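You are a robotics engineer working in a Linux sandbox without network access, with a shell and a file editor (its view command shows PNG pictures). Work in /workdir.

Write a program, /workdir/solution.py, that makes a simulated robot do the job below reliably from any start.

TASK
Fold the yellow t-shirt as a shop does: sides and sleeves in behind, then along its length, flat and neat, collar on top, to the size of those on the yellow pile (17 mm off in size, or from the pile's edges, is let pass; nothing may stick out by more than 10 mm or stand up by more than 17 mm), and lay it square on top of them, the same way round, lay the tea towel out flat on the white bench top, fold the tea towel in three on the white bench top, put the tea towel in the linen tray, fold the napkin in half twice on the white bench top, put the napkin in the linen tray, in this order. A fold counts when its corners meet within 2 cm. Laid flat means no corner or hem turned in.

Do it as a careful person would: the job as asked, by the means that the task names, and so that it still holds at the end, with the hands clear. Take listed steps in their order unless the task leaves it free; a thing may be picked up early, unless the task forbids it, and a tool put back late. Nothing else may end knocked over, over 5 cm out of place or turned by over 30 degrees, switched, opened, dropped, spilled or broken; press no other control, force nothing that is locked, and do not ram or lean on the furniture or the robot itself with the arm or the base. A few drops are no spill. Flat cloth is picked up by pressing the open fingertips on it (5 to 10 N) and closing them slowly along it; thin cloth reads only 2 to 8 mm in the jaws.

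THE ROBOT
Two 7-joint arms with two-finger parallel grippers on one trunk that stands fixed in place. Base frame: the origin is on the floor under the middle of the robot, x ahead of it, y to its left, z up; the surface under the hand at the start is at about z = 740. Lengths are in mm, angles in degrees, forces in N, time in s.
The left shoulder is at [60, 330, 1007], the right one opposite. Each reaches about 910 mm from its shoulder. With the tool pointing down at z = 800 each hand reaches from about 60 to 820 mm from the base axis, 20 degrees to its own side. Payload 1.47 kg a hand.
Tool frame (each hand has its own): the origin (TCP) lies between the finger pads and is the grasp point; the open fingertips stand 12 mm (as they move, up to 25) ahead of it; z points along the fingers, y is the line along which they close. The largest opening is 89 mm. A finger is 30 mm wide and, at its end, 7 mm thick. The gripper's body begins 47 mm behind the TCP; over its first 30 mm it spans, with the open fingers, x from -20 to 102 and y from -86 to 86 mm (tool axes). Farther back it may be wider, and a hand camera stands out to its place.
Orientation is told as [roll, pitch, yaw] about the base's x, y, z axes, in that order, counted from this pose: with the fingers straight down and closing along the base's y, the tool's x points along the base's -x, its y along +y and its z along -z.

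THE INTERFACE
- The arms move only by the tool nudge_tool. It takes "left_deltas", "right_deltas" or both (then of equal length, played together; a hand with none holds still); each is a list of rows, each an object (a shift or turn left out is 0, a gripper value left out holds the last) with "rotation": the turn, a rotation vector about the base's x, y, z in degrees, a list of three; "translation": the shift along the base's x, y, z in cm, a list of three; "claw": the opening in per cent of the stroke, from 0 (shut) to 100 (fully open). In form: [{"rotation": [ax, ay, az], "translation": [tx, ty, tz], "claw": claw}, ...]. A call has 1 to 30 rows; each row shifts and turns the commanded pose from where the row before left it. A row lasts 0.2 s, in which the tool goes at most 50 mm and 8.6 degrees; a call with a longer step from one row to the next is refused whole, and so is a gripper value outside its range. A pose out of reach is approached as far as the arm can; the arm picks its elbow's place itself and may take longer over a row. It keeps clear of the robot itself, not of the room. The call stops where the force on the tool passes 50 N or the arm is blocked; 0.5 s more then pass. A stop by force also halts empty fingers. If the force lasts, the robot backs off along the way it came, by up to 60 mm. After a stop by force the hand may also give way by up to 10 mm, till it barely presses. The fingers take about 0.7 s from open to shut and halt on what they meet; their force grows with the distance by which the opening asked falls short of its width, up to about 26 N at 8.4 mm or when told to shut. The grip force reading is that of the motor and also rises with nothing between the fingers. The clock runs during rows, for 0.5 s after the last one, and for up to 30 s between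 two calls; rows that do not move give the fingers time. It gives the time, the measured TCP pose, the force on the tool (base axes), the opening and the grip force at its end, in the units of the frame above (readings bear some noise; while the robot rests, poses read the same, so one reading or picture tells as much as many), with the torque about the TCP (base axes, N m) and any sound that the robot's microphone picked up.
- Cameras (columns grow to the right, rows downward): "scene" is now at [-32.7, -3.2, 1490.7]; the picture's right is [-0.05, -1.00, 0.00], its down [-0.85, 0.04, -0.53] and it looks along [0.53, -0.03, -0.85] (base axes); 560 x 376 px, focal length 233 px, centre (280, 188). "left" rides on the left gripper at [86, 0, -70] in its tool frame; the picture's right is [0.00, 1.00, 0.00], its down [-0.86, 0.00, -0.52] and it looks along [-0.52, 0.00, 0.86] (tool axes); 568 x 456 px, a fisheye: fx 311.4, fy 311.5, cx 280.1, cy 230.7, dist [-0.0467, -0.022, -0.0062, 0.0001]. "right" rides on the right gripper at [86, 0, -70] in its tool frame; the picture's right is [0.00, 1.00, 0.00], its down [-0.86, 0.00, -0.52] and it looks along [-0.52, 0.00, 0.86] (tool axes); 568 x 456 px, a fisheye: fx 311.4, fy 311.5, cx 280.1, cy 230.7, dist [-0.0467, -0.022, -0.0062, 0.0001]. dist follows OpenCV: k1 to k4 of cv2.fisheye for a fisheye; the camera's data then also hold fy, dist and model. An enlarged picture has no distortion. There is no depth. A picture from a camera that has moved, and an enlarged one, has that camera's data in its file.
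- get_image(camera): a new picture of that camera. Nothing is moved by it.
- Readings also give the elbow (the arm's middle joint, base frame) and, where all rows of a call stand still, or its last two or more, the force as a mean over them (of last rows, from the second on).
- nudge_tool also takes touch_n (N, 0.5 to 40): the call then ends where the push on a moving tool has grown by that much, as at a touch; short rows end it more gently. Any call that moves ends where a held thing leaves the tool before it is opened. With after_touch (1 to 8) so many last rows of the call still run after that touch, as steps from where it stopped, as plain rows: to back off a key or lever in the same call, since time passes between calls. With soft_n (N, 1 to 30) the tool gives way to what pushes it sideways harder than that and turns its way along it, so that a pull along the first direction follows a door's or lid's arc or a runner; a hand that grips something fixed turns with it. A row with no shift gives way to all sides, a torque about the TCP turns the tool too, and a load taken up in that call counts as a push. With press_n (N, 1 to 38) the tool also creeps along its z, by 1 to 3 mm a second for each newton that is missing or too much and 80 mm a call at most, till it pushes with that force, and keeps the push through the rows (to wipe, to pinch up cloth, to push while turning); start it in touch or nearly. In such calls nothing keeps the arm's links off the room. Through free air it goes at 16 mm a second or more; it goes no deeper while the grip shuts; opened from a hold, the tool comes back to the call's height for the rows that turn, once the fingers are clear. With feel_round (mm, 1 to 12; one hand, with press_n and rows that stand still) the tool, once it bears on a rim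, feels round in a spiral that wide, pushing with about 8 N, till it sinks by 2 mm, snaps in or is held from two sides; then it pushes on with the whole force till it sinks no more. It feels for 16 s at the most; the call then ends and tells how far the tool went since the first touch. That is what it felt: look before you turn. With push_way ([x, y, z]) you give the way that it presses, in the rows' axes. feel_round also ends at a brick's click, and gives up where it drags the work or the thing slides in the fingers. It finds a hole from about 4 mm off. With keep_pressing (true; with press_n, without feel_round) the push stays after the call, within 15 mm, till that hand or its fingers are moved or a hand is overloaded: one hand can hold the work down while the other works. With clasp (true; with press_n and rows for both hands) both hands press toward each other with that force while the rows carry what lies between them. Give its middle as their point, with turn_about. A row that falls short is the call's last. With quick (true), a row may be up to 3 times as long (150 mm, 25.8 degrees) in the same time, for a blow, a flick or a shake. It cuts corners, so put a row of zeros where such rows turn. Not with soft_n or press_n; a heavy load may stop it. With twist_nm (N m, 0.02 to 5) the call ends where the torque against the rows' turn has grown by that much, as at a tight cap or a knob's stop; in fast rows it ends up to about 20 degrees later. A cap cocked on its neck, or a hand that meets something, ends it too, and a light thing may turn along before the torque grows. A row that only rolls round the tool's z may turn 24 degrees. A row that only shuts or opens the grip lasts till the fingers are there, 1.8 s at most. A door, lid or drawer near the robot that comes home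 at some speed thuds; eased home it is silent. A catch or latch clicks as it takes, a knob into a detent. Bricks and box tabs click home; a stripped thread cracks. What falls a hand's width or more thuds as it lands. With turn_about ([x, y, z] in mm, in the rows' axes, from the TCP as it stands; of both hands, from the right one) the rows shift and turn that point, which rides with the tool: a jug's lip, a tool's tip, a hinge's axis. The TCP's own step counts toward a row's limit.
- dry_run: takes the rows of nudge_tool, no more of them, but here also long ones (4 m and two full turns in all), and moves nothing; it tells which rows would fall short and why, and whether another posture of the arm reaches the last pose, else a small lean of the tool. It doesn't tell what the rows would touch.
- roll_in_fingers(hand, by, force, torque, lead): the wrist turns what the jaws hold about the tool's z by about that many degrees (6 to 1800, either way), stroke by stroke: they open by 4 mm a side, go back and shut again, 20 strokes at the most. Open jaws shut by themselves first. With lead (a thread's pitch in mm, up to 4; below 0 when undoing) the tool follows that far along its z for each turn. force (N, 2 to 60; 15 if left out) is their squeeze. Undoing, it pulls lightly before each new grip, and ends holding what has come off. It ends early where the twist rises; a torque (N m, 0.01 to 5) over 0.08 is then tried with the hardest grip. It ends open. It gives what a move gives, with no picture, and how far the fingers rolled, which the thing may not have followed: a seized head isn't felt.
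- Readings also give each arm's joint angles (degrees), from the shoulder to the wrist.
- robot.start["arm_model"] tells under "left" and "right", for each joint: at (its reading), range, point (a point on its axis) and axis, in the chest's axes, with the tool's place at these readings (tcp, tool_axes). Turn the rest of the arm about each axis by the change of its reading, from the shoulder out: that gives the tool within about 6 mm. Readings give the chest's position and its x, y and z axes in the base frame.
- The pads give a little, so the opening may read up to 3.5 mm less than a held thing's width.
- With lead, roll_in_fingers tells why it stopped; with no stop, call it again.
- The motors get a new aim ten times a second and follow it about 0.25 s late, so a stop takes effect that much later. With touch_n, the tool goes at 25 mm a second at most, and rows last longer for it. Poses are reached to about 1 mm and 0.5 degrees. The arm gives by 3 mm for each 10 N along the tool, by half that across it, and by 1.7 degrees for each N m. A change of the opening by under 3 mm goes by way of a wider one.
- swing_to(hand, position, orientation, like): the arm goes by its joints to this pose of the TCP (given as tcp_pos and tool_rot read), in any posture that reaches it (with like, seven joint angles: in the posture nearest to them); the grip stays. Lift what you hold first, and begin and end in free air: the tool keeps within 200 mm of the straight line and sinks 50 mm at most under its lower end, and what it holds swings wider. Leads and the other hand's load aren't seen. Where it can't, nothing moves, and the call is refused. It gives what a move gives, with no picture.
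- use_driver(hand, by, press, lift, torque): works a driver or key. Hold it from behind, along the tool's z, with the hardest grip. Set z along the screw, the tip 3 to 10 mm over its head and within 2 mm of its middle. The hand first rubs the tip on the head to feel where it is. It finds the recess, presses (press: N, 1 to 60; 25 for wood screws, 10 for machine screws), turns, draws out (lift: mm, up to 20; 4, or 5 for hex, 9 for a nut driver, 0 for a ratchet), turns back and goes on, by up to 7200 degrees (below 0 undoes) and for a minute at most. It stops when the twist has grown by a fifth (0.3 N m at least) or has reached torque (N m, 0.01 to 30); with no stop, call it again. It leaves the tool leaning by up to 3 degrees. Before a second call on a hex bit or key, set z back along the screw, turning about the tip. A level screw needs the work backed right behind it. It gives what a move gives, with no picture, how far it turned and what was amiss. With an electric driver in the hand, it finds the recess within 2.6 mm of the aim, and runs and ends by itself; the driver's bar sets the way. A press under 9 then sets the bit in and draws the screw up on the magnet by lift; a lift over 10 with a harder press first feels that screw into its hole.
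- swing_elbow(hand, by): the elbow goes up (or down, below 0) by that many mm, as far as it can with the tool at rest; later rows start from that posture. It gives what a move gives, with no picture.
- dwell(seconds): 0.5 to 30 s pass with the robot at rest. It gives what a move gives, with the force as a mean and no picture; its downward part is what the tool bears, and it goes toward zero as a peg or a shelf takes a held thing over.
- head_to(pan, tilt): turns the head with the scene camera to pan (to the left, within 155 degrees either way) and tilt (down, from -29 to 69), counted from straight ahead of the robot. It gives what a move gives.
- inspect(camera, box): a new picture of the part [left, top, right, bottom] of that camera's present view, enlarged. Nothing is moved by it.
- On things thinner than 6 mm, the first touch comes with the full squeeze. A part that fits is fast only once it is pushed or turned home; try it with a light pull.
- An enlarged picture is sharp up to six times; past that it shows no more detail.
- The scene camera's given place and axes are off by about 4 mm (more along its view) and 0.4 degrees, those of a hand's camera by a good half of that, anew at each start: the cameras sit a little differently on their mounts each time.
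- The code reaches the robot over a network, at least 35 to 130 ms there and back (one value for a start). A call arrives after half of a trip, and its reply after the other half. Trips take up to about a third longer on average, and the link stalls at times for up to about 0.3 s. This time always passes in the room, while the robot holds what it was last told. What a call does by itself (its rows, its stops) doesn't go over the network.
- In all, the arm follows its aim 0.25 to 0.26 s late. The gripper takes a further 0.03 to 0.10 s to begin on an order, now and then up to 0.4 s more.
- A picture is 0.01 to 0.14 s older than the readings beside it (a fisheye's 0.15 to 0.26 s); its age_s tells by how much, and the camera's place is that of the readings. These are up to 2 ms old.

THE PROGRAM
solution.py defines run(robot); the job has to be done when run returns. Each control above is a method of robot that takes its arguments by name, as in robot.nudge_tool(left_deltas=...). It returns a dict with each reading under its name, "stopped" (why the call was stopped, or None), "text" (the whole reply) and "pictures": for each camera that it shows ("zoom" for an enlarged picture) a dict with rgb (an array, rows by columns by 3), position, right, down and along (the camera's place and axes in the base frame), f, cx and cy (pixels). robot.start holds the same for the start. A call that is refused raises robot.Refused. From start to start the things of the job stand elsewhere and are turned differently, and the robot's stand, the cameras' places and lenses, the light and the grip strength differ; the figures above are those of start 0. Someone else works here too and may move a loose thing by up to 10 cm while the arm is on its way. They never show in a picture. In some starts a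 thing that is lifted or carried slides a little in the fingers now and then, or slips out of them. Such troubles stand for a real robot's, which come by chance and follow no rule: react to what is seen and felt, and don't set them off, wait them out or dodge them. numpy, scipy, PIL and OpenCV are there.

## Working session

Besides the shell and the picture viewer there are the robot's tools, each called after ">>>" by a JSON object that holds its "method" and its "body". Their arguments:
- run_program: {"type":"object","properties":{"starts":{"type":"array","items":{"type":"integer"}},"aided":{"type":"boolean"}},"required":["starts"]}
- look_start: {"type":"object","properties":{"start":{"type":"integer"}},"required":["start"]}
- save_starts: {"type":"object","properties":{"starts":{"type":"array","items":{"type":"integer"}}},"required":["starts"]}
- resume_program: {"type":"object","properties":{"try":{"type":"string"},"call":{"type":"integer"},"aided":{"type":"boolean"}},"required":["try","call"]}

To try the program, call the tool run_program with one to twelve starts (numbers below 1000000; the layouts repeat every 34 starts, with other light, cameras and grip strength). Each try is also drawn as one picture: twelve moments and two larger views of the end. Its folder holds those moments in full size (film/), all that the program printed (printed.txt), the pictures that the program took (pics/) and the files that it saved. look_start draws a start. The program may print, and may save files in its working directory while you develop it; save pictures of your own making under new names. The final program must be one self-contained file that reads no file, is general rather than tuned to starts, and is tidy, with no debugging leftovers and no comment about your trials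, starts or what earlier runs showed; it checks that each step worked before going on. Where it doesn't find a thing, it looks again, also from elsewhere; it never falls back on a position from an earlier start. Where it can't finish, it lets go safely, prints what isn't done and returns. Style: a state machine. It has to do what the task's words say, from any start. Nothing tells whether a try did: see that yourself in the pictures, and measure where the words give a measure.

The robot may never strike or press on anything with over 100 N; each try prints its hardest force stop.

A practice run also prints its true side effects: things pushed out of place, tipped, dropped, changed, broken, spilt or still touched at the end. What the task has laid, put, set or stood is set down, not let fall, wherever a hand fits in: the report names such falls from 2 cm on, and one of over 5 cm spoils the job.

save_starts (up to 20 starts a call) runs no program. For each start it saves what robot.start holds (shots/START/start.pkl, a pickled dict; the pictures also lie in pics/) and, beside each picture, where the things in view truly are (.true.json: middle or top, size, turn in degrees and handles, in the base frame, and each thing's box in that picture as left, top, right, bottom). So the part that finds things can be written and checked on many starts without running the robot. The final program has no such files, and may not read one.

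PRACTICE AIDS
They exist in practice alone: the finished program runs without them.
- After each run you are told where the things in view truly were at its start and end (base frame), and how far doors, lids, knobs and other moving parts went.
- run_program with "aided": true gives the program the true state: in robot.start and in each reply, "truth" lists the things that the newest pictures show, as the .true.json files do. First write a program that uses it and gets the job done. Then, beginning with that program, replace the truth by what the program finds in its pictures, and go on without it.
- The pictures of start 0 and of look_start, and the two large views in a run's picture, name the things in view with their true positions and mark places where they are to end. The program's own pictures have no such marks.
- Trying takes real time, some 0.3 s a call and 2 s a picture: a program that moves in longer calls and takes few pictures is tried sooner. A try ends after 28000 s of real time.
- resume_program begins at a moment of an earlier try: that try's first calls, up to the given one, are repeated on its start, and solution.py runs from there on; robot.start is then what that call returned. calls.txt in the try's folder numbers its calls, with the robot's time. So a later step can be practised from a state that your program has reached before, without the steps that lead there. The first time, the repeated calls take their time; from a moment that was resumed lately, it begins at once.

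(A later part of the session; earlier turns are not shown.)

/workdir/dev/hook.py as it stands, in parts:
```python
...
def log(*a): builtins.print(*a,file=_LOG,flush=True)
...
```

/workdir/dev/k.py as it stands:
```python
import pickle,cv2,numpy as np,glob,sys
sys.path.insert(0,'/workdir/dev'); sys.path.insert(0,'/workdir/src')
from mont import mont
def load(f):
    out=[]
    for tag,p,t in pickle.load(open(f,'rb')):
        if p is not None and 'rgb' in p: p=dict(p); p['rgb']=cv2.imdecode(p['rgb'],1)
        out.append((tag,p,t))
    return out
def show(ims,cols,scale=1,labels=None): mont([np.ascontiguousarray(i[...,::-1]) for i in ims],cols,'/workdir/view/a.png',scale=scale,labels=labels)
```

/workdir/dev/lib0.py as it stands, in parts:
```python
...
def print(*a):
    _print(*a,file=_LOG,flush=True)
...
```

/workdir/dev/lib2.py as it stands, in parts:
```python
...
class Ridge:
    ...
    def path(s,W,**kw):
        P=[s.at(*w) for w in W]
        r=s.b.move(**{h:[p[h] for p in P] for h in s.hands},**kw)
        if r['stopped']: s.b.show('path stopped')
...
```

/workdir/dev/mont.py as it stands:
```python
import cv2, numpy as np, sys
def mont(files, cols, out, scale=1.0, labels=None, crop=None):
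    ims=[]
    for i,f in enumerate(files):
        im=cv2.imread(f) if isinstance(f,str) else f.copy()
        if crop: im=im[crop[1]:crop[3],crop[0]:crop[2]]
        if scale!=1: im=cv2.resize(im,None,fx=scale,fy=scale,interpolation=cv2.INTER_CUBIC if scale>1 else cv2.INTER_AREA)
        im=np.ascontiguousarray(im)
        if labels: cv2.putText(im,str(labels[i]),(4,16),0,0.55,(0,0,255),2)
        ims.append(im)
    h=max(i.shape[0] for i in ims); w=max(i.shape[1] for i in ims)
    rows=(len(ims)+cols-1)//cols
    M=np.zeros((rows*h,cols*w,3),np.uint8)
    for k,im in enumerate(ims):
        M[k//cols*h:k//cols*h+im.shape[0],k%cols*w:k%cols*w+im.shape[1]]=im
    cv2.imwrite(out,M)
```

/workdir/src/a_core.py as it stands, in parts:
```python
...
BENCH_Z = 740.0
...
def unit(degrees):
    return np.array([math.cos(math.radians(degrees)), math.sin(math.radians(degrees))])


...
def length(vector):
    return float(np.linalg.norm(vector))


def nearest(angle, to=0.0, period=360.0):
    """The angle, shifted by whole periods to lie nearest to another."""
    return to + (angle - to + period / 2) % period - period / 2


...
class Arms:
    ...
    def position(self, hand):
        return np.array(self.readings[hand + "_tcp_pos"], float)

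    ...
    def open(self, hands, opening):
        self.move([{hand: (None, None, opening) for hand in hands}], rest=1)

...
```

View /workdir/view/a.png

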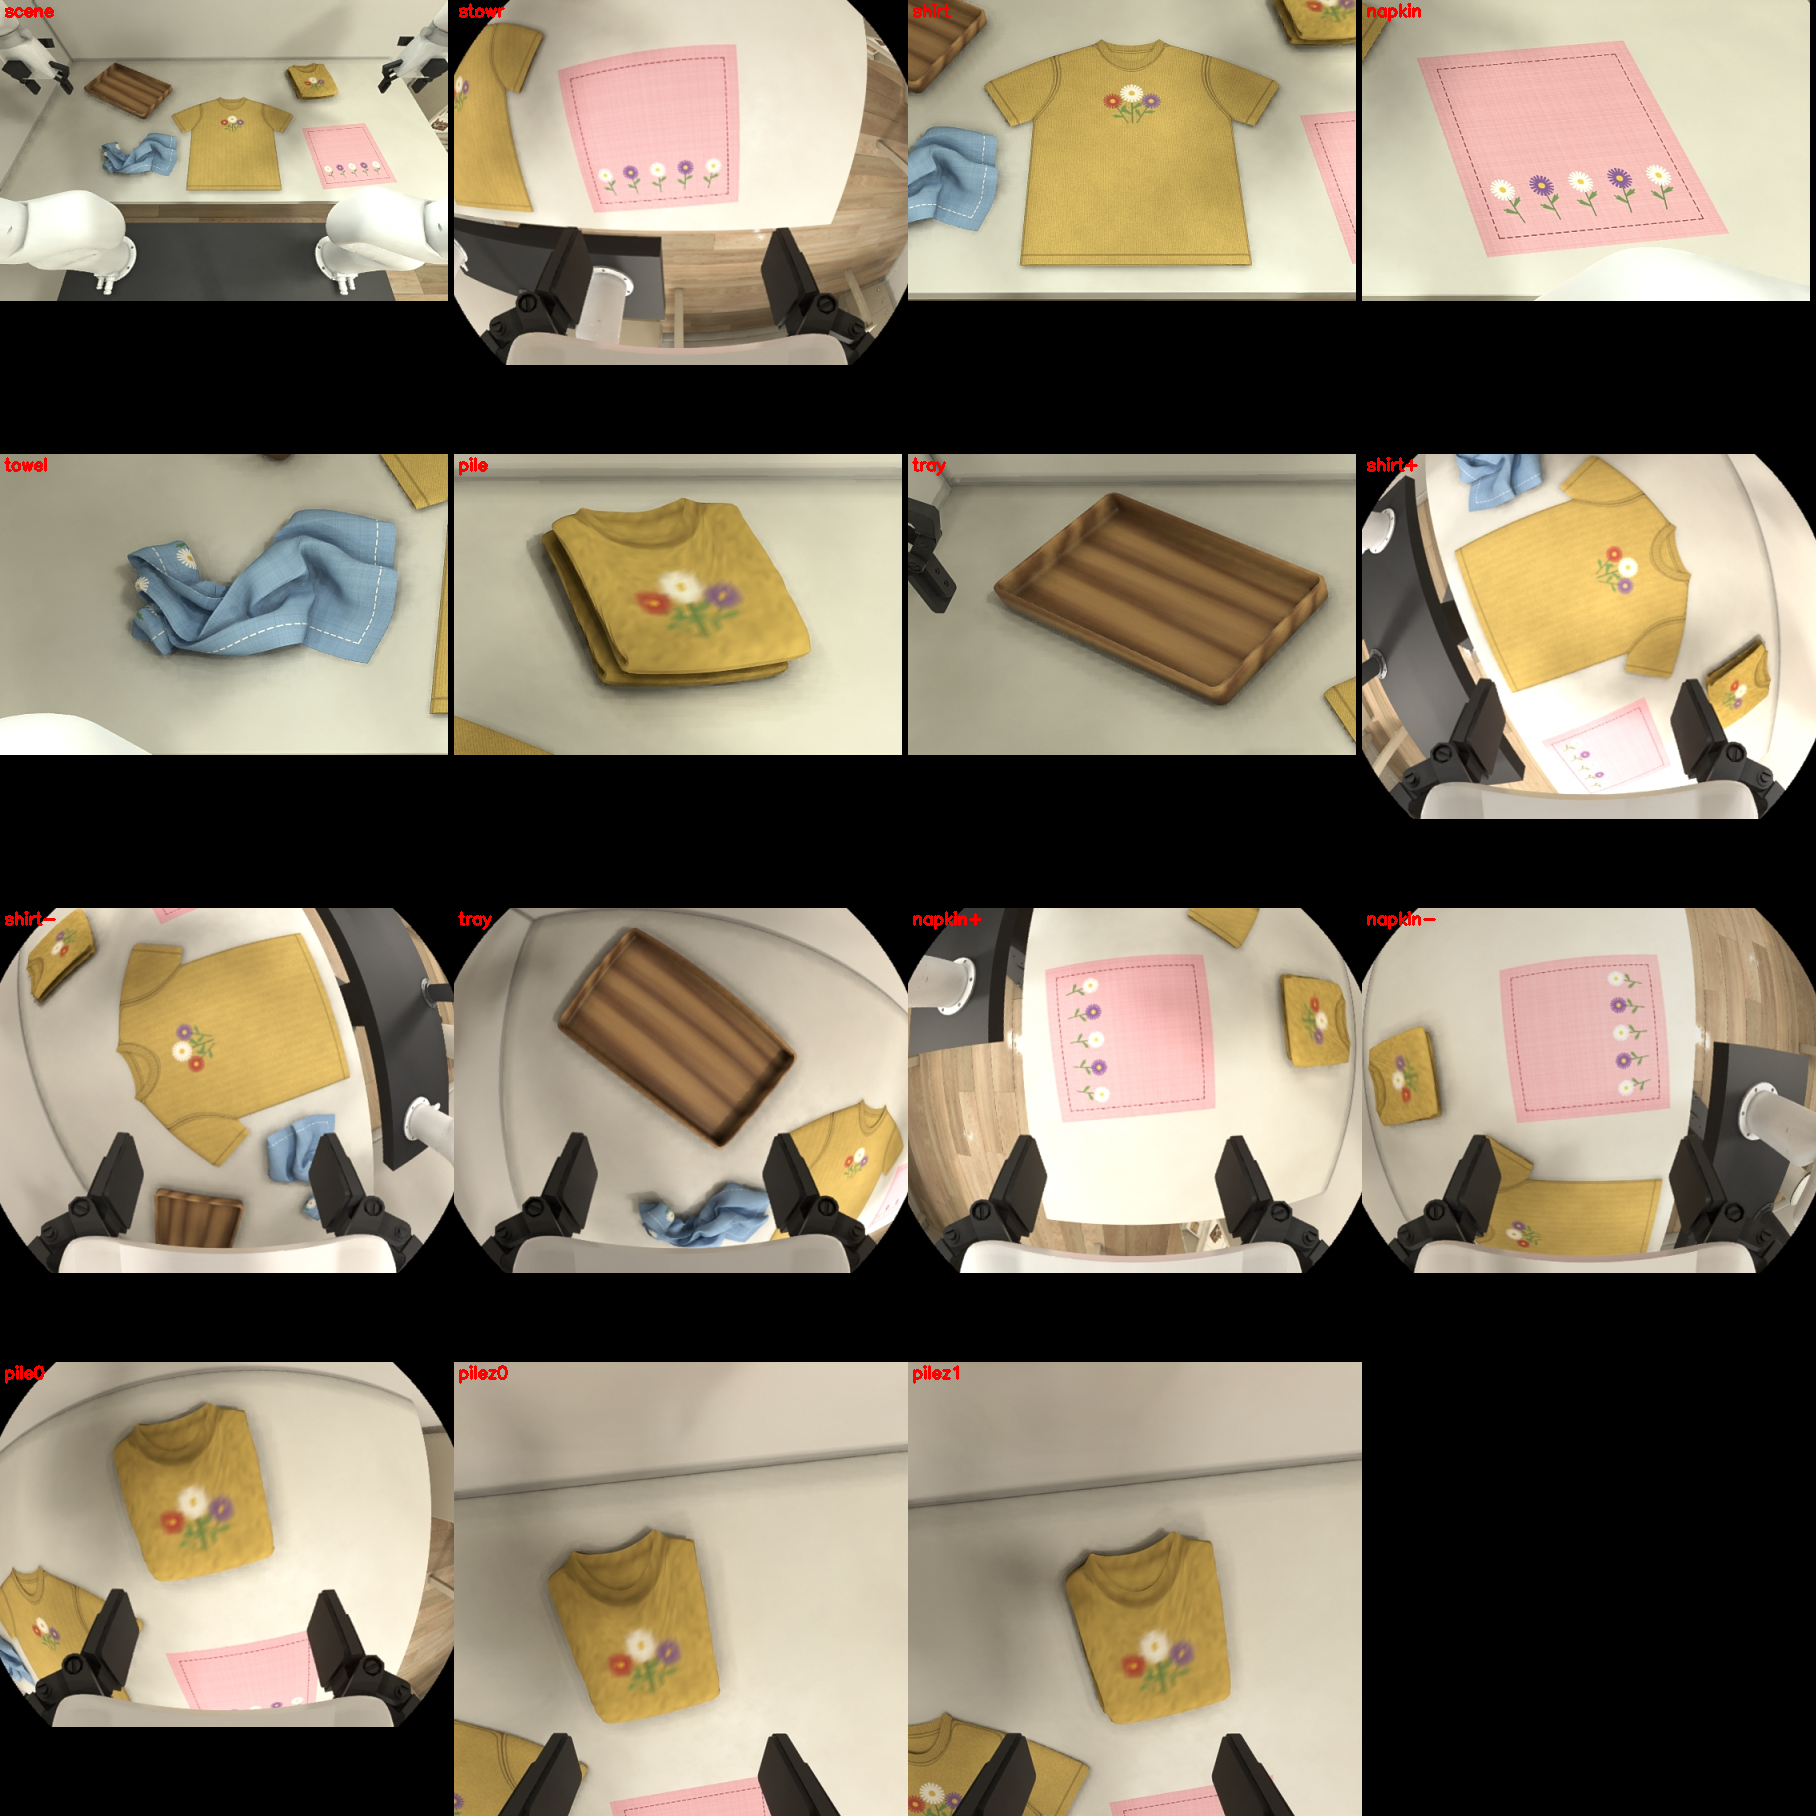

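```bash
cd /workdir; python3 - <<'E'
import sys; sys.path.insert(0,'/workdir/dev')
from k import *
np.set_printoptions(precision=2,suppress=True,linewidth=200)
def project(c,P):
    d=np.atleast_2d(np.asarray(P,float))-c['position']
    x,y,z=d@c['right'],d@c['down'],d@c['along']
    if c.get('model')=='fisheye':
        r=np.hypot(x,y)+1e-9; th=np.arctan2(r,z); k=c['dist']; t2=th*th
        td=th*(1+t2*(k[0]+t2*(k[1]+t2*(k[2]+t2*k[3]))))
        return np.stack([c['cx']+c['f']*td*x/r,c['cy']+c['fy']*td*y/r],-1)
    return np.stack([c['cx']+c['f']*x/z,c['cy']+c['f']*y/z],-1)
S={}
for s in range(12):
    K=load(f'keep/s20/{s}.pkl'); T=K[-1][2]
    for tag,p,_ in K[:-1]:
        L=np.log(cv2.GaussianBlur(p['rgb'].astype(np.float32),(0,0),.7)+8); ab=np.dstack([L[...,0]-L[...,1],L[...,1]-L[...,2]])
        ok=(np.abs(ab).max(2)<.3)&(p['rgb'].max(2)<245)&(p['rgb'].min(2)>90); w=np.median(ab[ok],0); ab-=w; S.setdefault('white',[]).append(w)
        for key,name,r,z in(('shirt','yellow t-shirt',90,742),('napkin','napkin',70,741),('towel','tea towel',35,765),('pile','folded yellow t-shirt',85,782),('tray','linen tray',90,745)):
            if tag.startswith(key) and name in T:
                c=np.array(T[name]['centre'][:2])+({'shirt':[-70,0],'napkin':[40,0],'towel':[0,-50]}.get(key,[0,0])); g=np.mgrid[-r:r:4,-r:r:4].reshape(2,-1).T+c
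                uv=project(p,np.c_[g,np.full(len(g),z)]).round().astype(int); uv=uv[(uv>=0).all(1)&(uv[:,0]<ab.shape[1])&(uv[:,1]<ab.shape[0])]
                v=np.c_[ab[uv[:,1],uv[:,0]],L[uv[:,1],uv[:,0],1]-np.median(L[...,1][ok])]; S.setdefault(key+('_h' if tag!=key or p.get('model') else ''),[]).append(np.median(v,0))
for k,v in S.items(): v=np.array(v); print(k,len(v),'min',v.min(0),'med',np.median(v,0),'max',v.max(0))
ims=[];lab=[]
for s in range(12):
    K=load(f'keep/s20/{s}.pkl'); ims.append(K[0][1]['rgb'])
show(ims,4,.8)
E
```

```text
white 182 min [-0. -0.] med [0.05 0.09] max [0.14 0.17]
shirt 12 min [ 0.13  0.47 -0.17] med [ 0.14  0.48 -0.11] max [ 0.14  0.5  -0.06]
napkin 12 min [ 0.24 -0.08 -0.29] med [ 0.25 -0.08 -0.16] max [ 0.26 -0.07 -0.05]
towel 12 min [-0.23 -0.25 -0.48] med [-0.22 -0.24 -0.28] max [-0.21 -0.23 -0.19]
pile 10 min [ 0.14  0.54 -0.55] med [ 0.16  0.55 -0.41] max [ 0.18  0.57 -0.19]
tray 10 min [ 0.24  0.3  -0.64] med [ 0.25  0.32 -0.53] max [ 0.25  0.32 -0.49]
shirt_h 20 min [ 0.12  0.45 -0.19] med [ 0.13  0.47 -0.08] max [0.13 0.5  0.05]
tray_h 10 min [ 0.23  0.27 -0.62] med [ 0.24  0.29 -0.53] max [ 0.24  0.3  -0.46]
napkin_h 20 min [ 0.15 -0.1  -0.21] med [ 0.22 -0.08 -0.03] max [ 0.26 -0.07  0.05]
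pile_h 40 min [ 0.14  0.53 -0.39] med [ 0.15  0.55 -0.23] max [ 0.17  0.57 -0.09]
```

View /workdir/view/a.png

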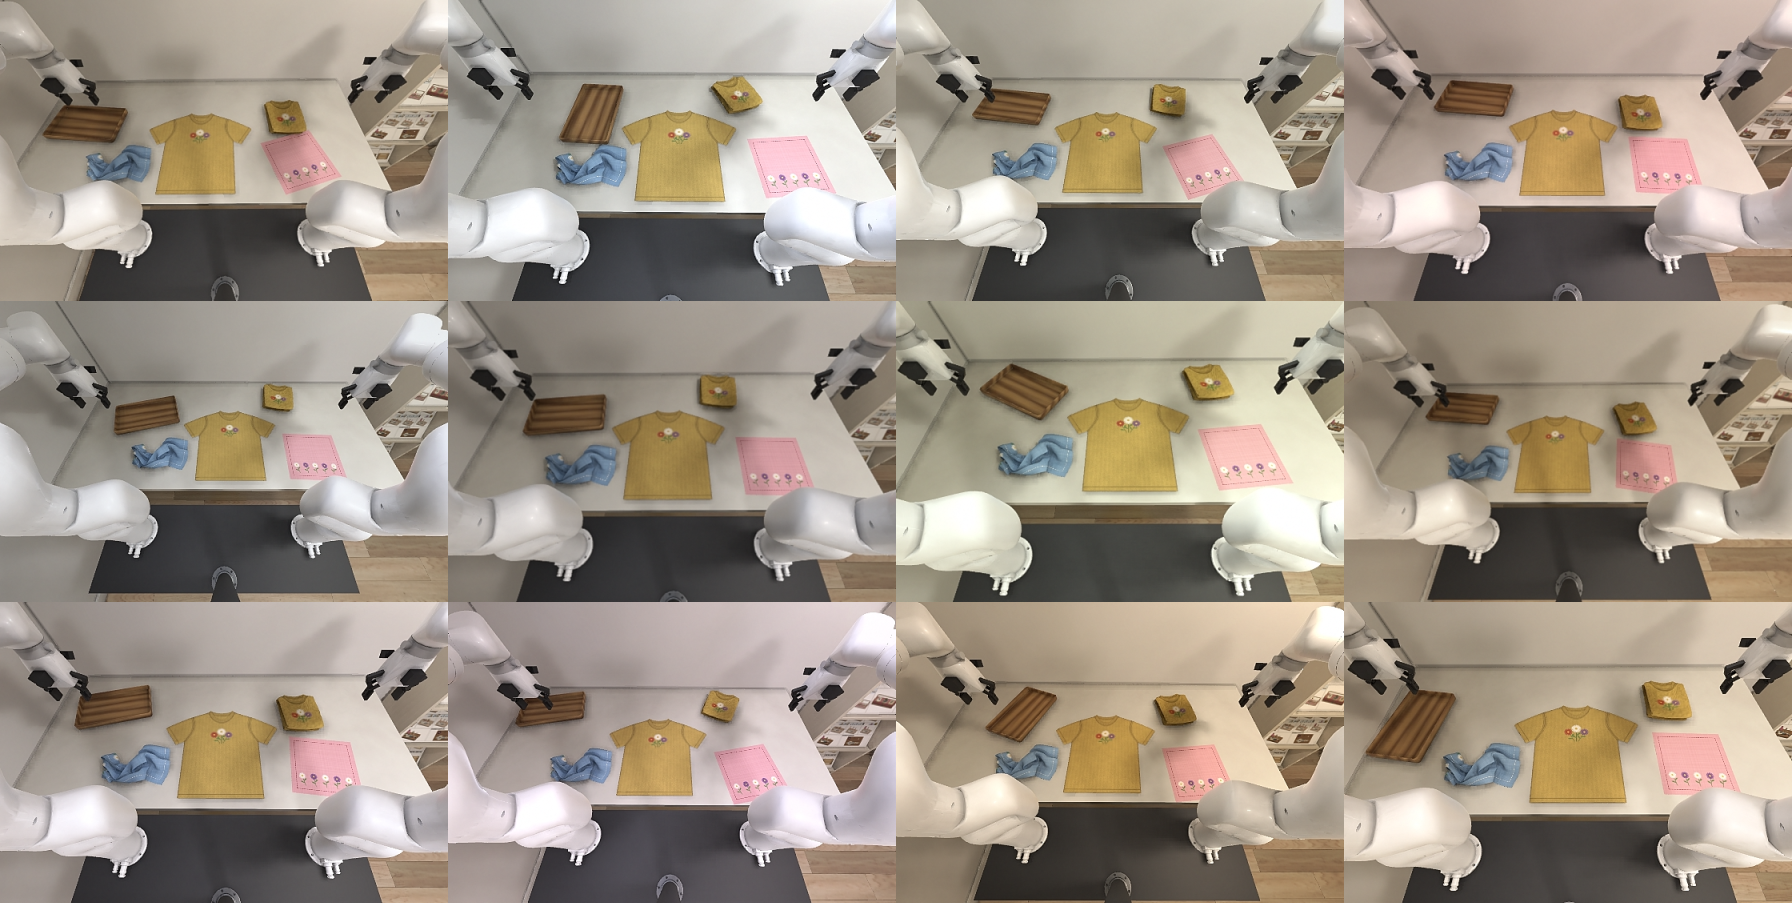

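```bash
cd /workdir; cat > src/b_vision.py <<'E'
# ---------------------------------------------------------------- pictures

# Hue range (degrees) and least saturation in the plane of log(red/green) and log(green/blue).
COLOURS = {
    "yellow": (62, 100, 0.25),
    "wood": (33, 62, 0.2),
    "pink": (-50, 15, 0.11),
    "blue": (-165, -105, 0.15),
    "red": (-5, 35, 0.5),
    "purple": (-110, -45, 0.25),
}


class Picture:
    """A camera picture that knows where its pixels lie in the room."""

    def __init__(self, data, error=np.zeros(6)):
        self.data = data
        self.rgb = np.asarray(data["rgb"])
        self.position = np.asarray(data["position"], float) + error[:3]
        self.axes = Rotation.from_rotvec(error[3:], degrees=True).as_matrix() @ np.column_stack(
            [data["right"], data["down"], data["along"]])
        self.focal = np.array([data["f"], data.get("fy", data["f"])])
        self.centre = np.array([data["cx"], data["cy"]]) - 0.5
        self.angles = np.linspace(0, 1.15, 200)
        self.radii = np.tan(self.angles)
        if data.get("model") == "fisheye":
            self.radii = self.angles * np.polyval([*data["dist"][::-1], 1], self.angles ** 2)

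    def pixels(self, xy, height=0.0):
        xy = np.asarray(xy, float)
        sight = (np.concatenate([xy, np.full_like(xy[..., :1], BENCH_Z + height)], -1) - self.position) @ self.axes
        aside = np.linalg.norm(sight[..., :2], axis=-1, keepdims=True) + 1e-9
        radius = np.interp(np.arctan2(aside, sight[..., 2:]), self.angles, self.radii)
        return self.centre + self.focal * sight[..., :2] / aside * radius

    def places(self, pixels, height=0.0):
        """Where the rays through pixels meet the level plane at that height."""
        flat = (np.asarray(pixels, float) - self.centre) / self.focal
        radius = np.linalg.norm(flat, axis=-1, keepdims=True) + 1e-9
        angle = np.interp(radius, self.radii, self.angles)
        rays = np.concatenate([flat / radius * np.sin(angle), np.cos(angle)], -1) @ self.axes.T
        return self.position[:2] + rays[..., :2] * (BENCH_Z + height - self.position[2]) / np.minimum(rays[..., 2:], -0.05)

    def mask(self, colour):
        level = np.log(cv2.GaussianBlur(self.rgb.astype(np.float32), (0, 0), 0.8) + 8)
        tint = level[..., :2] - level[..., 1:]
        white = (np.abs(tint).max(2) < 0.3) & (self.rgb.max(2) < 250) & (self.rgb.min(2) > 70)
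        if white.any():
            tint -= np.median(tint[white], axis=0)
        low, high, saturation = COLOURS[colour]
        hue = np.degrees(np.arctan2(tint[..., 1], tint[..., 0]))
        found = (hue > low) & (hue < high) & (np.linalg.norm(tint, axis=2) > saturation) & (self.rgb.max(2) > 30)
        return cv2.morphologyEx(cv2.medianBlur(found.astype(np.uint8), 3), cv2.MORPH_CLOSE, np.ones((5, 5), np.uint8))

    def outlines(self, colour, height=0.0, least=5000.0):
        """The outlines of that colour over the bench, the largest first."""
        contours, _ = cv2.findContours(self.mask(colour), cv2.RETR_EXTERNAL, cv2.CHAIN_APPROX_NONE)
        shapes = [Outline(self.places(contour[:, 0], height)) for contour in contours if len(contour) > 20]
        shapes = [shape for shape in shapes if shape.area > least and 150 < shape.middle[0] < 1100 and abs(shape.middle[1]) < 850]
        return sorted(shapes, key=lambda shape: -shape.area)


class Outline:
    """A closed outline on a level plane."""

    def __init__(self, points):
        self.points = np.asarray(points, np.float32)
        moments = cv2.moments(self.points)
        self.area = moments["m00"]
        self.middle = np.array([moments["m10"], moments["m01"]]) / max(self.area, 1e-6)

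    def outside(self, points):
        """How far the points lie outside it."""
        return -np.array([cv2.pointPolygonTest(self.points, (float(x), float(y)), True) for x, y in points])

    def extreme(self, direction):
        """Its farthest point that way."""
        return self.points[np.argmax(self.points @ unit(direction))].astype(float)

    def box(self, near=0.0):
        """The least rectangle round it, described along its axis that is nearest to a direction."""
        direction = nearest(cv2.minAreaRect(self.points)[2], near, 90)
        return self.extent(direction)

    def extent(self, direction):
        axes = np.column_stack([unit(direction), unit(direction + 90)])
        local = self.points @ axes
        return Box(axes @ (local.min(0) + local.max(0)) / 2, direction, *np.ptp(local, axis=0))

    def sides(self, box, margin=25.0):
        """The rectangle of straight lines fitted to the sides that lie near those of a box."""
        for _ in range(3):
            local, slopes, weights, offsets = box.local(self.points), [], [], []
            for axis, sign in ((0, -1), (0, 1), (1, -1), (1, 1)):
                half = np.array([box.long, box.wide]) / 2
                own = local[(np.abs(local[:, axis] - sign * half[axis]) < margin) & (np.abs(local[:, 1 - axis]) < 0.8 * half[1 - axis])]
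                if len(own) < 10:
                    return box
                dx, dy, x, y = cv2.fitLine(own[:, [1 - axis, axis]].astype(np.float32), cv2.DIST_HUBER, 1.5, 0.01, 0.01).ravel()
                slopes.append(math.degrees(math.atan(dy / dx)) * (1 if axis else -1))
                weights.append(half[1 - axis] ** 2)
                offsets.append(y - x * dy / dx)
            box = Box(box.at(sum(offsets[:2]) / 2, sum(offsets[2:]) / 2), box.direction + np.average(slopes, weights=weights),
                      offsets[1] - offsets[0], offsets[3] - offsets[2])
        return box


class Box:
    """A rectangle: long along its direction, wide across it."""

    def __init__(self, middle, direction, long, wide):
        self.middle, self.direction, self.long, self.wide = np.asarray(middle, float), float(direction), float(long), float(wide)

    def at(self, along, left=0.0):
        return self.middle + unit(self.direction) * along + unit(self.direction + 90) * left

    def local(self, points):
        return (np.asarray(points) - self.middle) @ np.column_stack([unit(self.direction), unit(self.direction + 90)])

    def corners(self):
        """Near left, near right, far right, far left."""
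        return np.array([self.at(along * self.long / 2, left * self.wide / 2) for along, left in ((-1, 1), (-1, -1), (1, -1), (1, 1))])

    def turned(self, quarters):
        size = (self.wide, self.long) if quarters % 2 else (self.long, self.wide)
        return Box(self.middle, nearest(self.direction + 90 * quarters), *size)


def scene_error(pairs):
    """The scene camera's shift and turn that make its outlines agree with those of the hand cameras.

    Each pair is (scene picture, its outline, the hand cameras' outlines of the same flat thing).
    """
    samples = [(picture, picture.pixels(outline.points[::max(1, len(outline.points) // 80)]), others)
               for picture, outline, others in pairs]

    def misfit(error):
        gaps = [np.mean([other.outside(Picture(picture.data, error).places(pixels)) for other in others], axis=0)
                for picture, pixels, others in samples]
        return np.concatenate([3 * np.tanh(np.concatenate(gaps) / 3 / error_scale) * error_scale / 4, error / [4, 4, 6, 0.4, 0.4, 0.4]])

    error = np.zeros(6)
    for error_scale in (6, 1):
        error = least_squares(misfit, error + 0.01, diff_step=None, x_scale=[1, 1, 1, 0.1, 0.1, 0.1], jac=lambda at: slopes(misfit, at), max_nfev=8).x
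    return error


def slopes(function, at):
    here = function(at)
    return np.column_stack([(function(at + step) - here) / step.sum() for step in np.diag([0.5, 0.5, 0.5, 0.03, 0.03, 0.03])])


E
cat > dev/t1.py <<'E'
import sys,time; sys.path.insert(0,'/workdir/dev')
from k import *
exec(open('/workdir/src/a_core.py').read()+open('/workdir/src/b_vision.py').read())
np.set_printoptions(precision=1,suppress=True,linewidth=200)
for s in range(12):
    K=load(f'/workdir/keep/s20/{s}.pkl'); T=K[-1][2]; P={t:Picture(p) for t,p,_ in K[:-1] if t not in('tray',) or p.get('model')}
    if 'shirt+' not in P: continue
    D={t:p for t,p,_ in K[:-1][::-1]}
    t0=time.time()
    hs=[P[k].outlines('yellow',2)[0] for k in('shirt+','shirt-')]; hn=[P[k].outlines('pink')[0] for k in('napkin+','napkin-')]
    e=scene_error([(P['shirt'],P['shirt'].outlines('yellow')[0],hs),(P['napkin'],P['napkin'].outlines('pink')[0],hn)]); dt=time.time()-t0
    nc=np.array(T['napkin']['own_corners'])[:,:2].mean(0); sc=np.array(T['yellow t-shirt']['own_corners'])[:2,:2].mean(0)
    f=lambda o:o.sides(o.box()).middle-nc
    g=lambda o:(lambda b:b.at(-b.long/2)-sc)(o.extent(0))
    pl=T['folded yellow t-shirt']; po=min(P['pile0'].outlines('yellow',33),key=lambda o:length(o.middle-pl['centre'][:2])); pb=po.box(); ps=po.sides(pb,14)
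    tr=T['linen tray']; to=min(P['tray'].outlines('wood',29),key=lambda o:length(o.middle-tr['centre'][:2])); tb=to.box(tr['yaw'])
    print(s,'e',e,round(dt,1),'nap h',f(hn[0]),f(hn[1]),'raw',f(P['napkin'].outlines('pink')[0]),'cal',f(Picture(D['napkin'],e).outlines('pink')[0]),'hem raw',g(P['shirt'].outlines('yellow')[0]),'cal',g(Picture(D['shirt'],e).outlines('yellow')[0]))
    print('     pile',pb.middle-pl['centre'][:2],round(pb.direction-pl['yaw']-90,1),round(pb.long),round(pb.wide),'sides',ps.middle-pl['centre'][:2],round(ps.direction-pl['yaw']-90,1),round(ps.long),round(ps.wide),'tray',tb.middle-tr['centre'][:2],round(tb.direction-tr['yaw'],1),round(tb.long),round(tb.wide))
E
python3 dev/t1.py
```

```text
0 e [ 1.1 -3.4 -2.1  0.3  0.1 -0.1] 0.5 nap h [-1.2  1.2] [-0.5 -0.8] raw [ 2.8 -1.9] cal [-0.5  0.5] hem raw [-0.7 -0.6] cal [-0.6 -0.7]
     pile [-1.1  1.2] -0.1 217 180 sides [-4.3  0.6] 0.4 207 175 tray [-0.2 -0.3] -0.2 350 210
1 e [10.7 -1.4 -6.6 -0.  -0.1  0.4] 0.4 nap h [-1.1  0.8] [ 3.9 -0.1] raw [-3.7 -3.2] cal [9.3 1.3] hem raw [-9.8 -3.2] cal [ 1.4 -0.8]
     pile [-1.   2.7] -0.6 217 182 sides [-3.8  0.6] 0.0 208 176 tray [-3.6  2.9] 0.4 349 209
2 e [ 5.1 -0.9  1.9 -0.1  0.6  0. ] 0.4 nap h [1.6 1.5] [-0.2  1.5] raw [8.2 5. ] cal [4.3 3.5] hem raw [5.2 1.5] cal [ 2.2 -1.3]
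     pile [-0.6  0.9] 0.8 216 179 sides [-4.   1.5] 0.6 207 174 tray [2.5 8. ] -0.4 344 207
3 e [ 2.  -2.  -3.7 -0.1  0.1  0. ] 0.4 nap h [1.5 2.6] [ 0.6 -2.6] raw [5.  0.8] cal [ 3.3 -0.5] hem raw [2.4 3.1] cal [ 1.1 -0.5]
     pile [1.7 1.2] -0.9 217 182 sides [-1.6  0.3] -0.0 209 176 tray [1.1 1.1] 0.3 350 210
6 e [ 4.7 -0.4 -3.7  0.3  0.   0.1] 0.4 nap h [ 1.3 -0.3] [1.8 1.5] raw [-0.5 -6.7] cal [1.  0.9] hem raw [-0.3 -7. ] cal [ 2.7 -2.4]
     pile [-1.9  1. ] 0.7 218 181 sides [-5.4  0.1] 0.7 208 176 tray [-0.2 -1. ] 0.0 346 207
7 e [1.3 2.1 2.4 0.1 0.2 0. ] 0.4 nap h [0.6 1.8] [-0.4 -1. ] raw [ 1.7 -3.4] cal [0.1 0.4] hem raw [ 1.1 -4.8] cal [-0.  -0.7]
     pile [ 0.3 -0.6] 0.5 219 182 sides [-3.3 -1.1] 0.2 209 177 tray [-0.6 -0.4] 0.4 347 208
8 e [ 8.1  4.7 -6.6  0.1  0.4  0.2] 0.4 nap h [-1.6  3.1] [ 2.8 -1.1] raw [  1.7 -12.3] cal [1.  0.8] hem raw [  0.9 -10. ] cal [ 0.9 -1.8]
     pile [0.1 4.1] 0.4 220 184 sides [-3.2  3.2] 1.1 210 178 tray [-1.1 -2.2] 0.2 343 206
9 e [ 8.2 -2.2 -1.3 -0.3 -0.2  0.2] 0.4 nap h [0.9 2.4] [4.1 5.6] raw [-2.4  9.2] cal [10.1  3.7] hem raw [-8.2  3.5] cal [ 2.1 -0.8]
     pile [1.1 0.3] -0.0 220 182 sides [-2.4  1.1] 0.2 210 177 tray [3.  3.5] 0.2 348 209
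10 e [-2.1 -2.8 -0.8 -0.5  0.4  0.4] 0.5 nap h [-0.2  0.7] [ 1.  -0.3] raw [15.6  7.1] cal [10.7  0.8] hem raw [7.  5.2] cal [-1.3 -0.8]
     pile [-1.  -0.3] 1.1 218 181 sides [-4.3 -1.1] 1.1 208 176 tray [-0.4  1.2] -0.2 351 211
11 e [ 0.4  1.5 -2.6  0.   0.4  0.1] 0.5 nap h [ 2.9 -2.5] [0.9 2.1] raw [16.5 -6.6] cal [10.2 -0.5] hem raw [ 6.8 -4.2] cal [ 0.8 -0.8]
     pile [-3.  1.] -0.1 219 182 sides [-6.3  0.6] 0.2 210 177 tray [1.5 2.9] -0.2 348 210
```

```bash
cd /workdir; cat > dev/t2.py <<'E'
import sys,time; sys.path.insert(0,'/workdir/dev')
from k import *
exec(open('/workdir/src/a_core.py').read()+open('/workdir/src/b_vision.py').read())
np.set_printoptions(precision=1,suppress=True,linewidth=200)
def top(P,c,z,r=170,res=.5,d=0):
    g=np.arange(r,-r,-res); X,Y=np.meshgrid(g,g,indexing='ij'); xy=np.asarray(c)+X[...,None]*unit(d)+Y[...,None]*unit(d+90)
    uv=P.pixels(xy,z).astype(np.float32); return cv2.remap(P.rgb,uv[...,0],uv[...,1],cv2.INTER_CUBIC)
if __name__=='__main__':
  ims=[]
  for s in (0,1,6,9):
    K=load(f'/workdir/keep/s20/{s}.pkl'); T=K[-1][2]; P={t:Picture(p) for t,p,_ in K[:-1]}
    pl=T['folded yellow t-shirt']; B=Box(pl['centre'][:2],pl['yaw']+90,229,189)
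    sc=np.array(T['yellow t-shirt']['own_corners'])[:2,:2].mean(0)
    o=P['shirt+'].outlines('yellow',2)[0]; b=o.extent(0)
    for col in('red','purple'):
        print(s,col,[(B.local(q.middle),round(q.area)) for q in P['pilez0'].outlines(col,42,60) if length(q.middle-B.middle)<150],[(q.middle-sc,round(q.area)) for q in P['shirt+'].outlines(col,3,60) if length(q.middle-sc-[330,0])<150])
    print(b.long,b.wide)
    if s==6:
        im=top(P['pilez0'],B.middle,36,d=B.direction); cv2.rectangle(im,(340-189,340-229),(340+189,340+229),(255,0,0),1); ims.append(im)
        ims.append(top(P['shirt+'],sc+[225,0],2,r=280,res=280/340))
  show(ims,2)
E
python3 dev/t2.py
```

```text
0 red [(array([-31. ,  31.2]), 447)] [(array([299.5,  30.6]), 535)]
0 purple [] [(array([298.9, -35.6]), 379)]
450.60923767089844 517.2861022949219
1 red [(array([-30.7,  32.8]), 422)] [(array([298.8,  29.2]), 525)]
1 purple [] [(array([298.6, -36.4]), 378)]
448.3438720703125 516.4564514160156
6 red [(array([-32.4,  31.1]), 428)] [(array([301. ,  29.3]), 512)]
6 purple [] [(array([300.5, -36.3]), 365)]
445.84893798828125 518.0917358398438
9 red [(array([-30.5,  30.8]), 441)] [(array([301.3,  36.1]), 507)]
9 purple [] [(array([300.9, -29.9]), 354)]
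446.2933349609375 517.0686798095703
```

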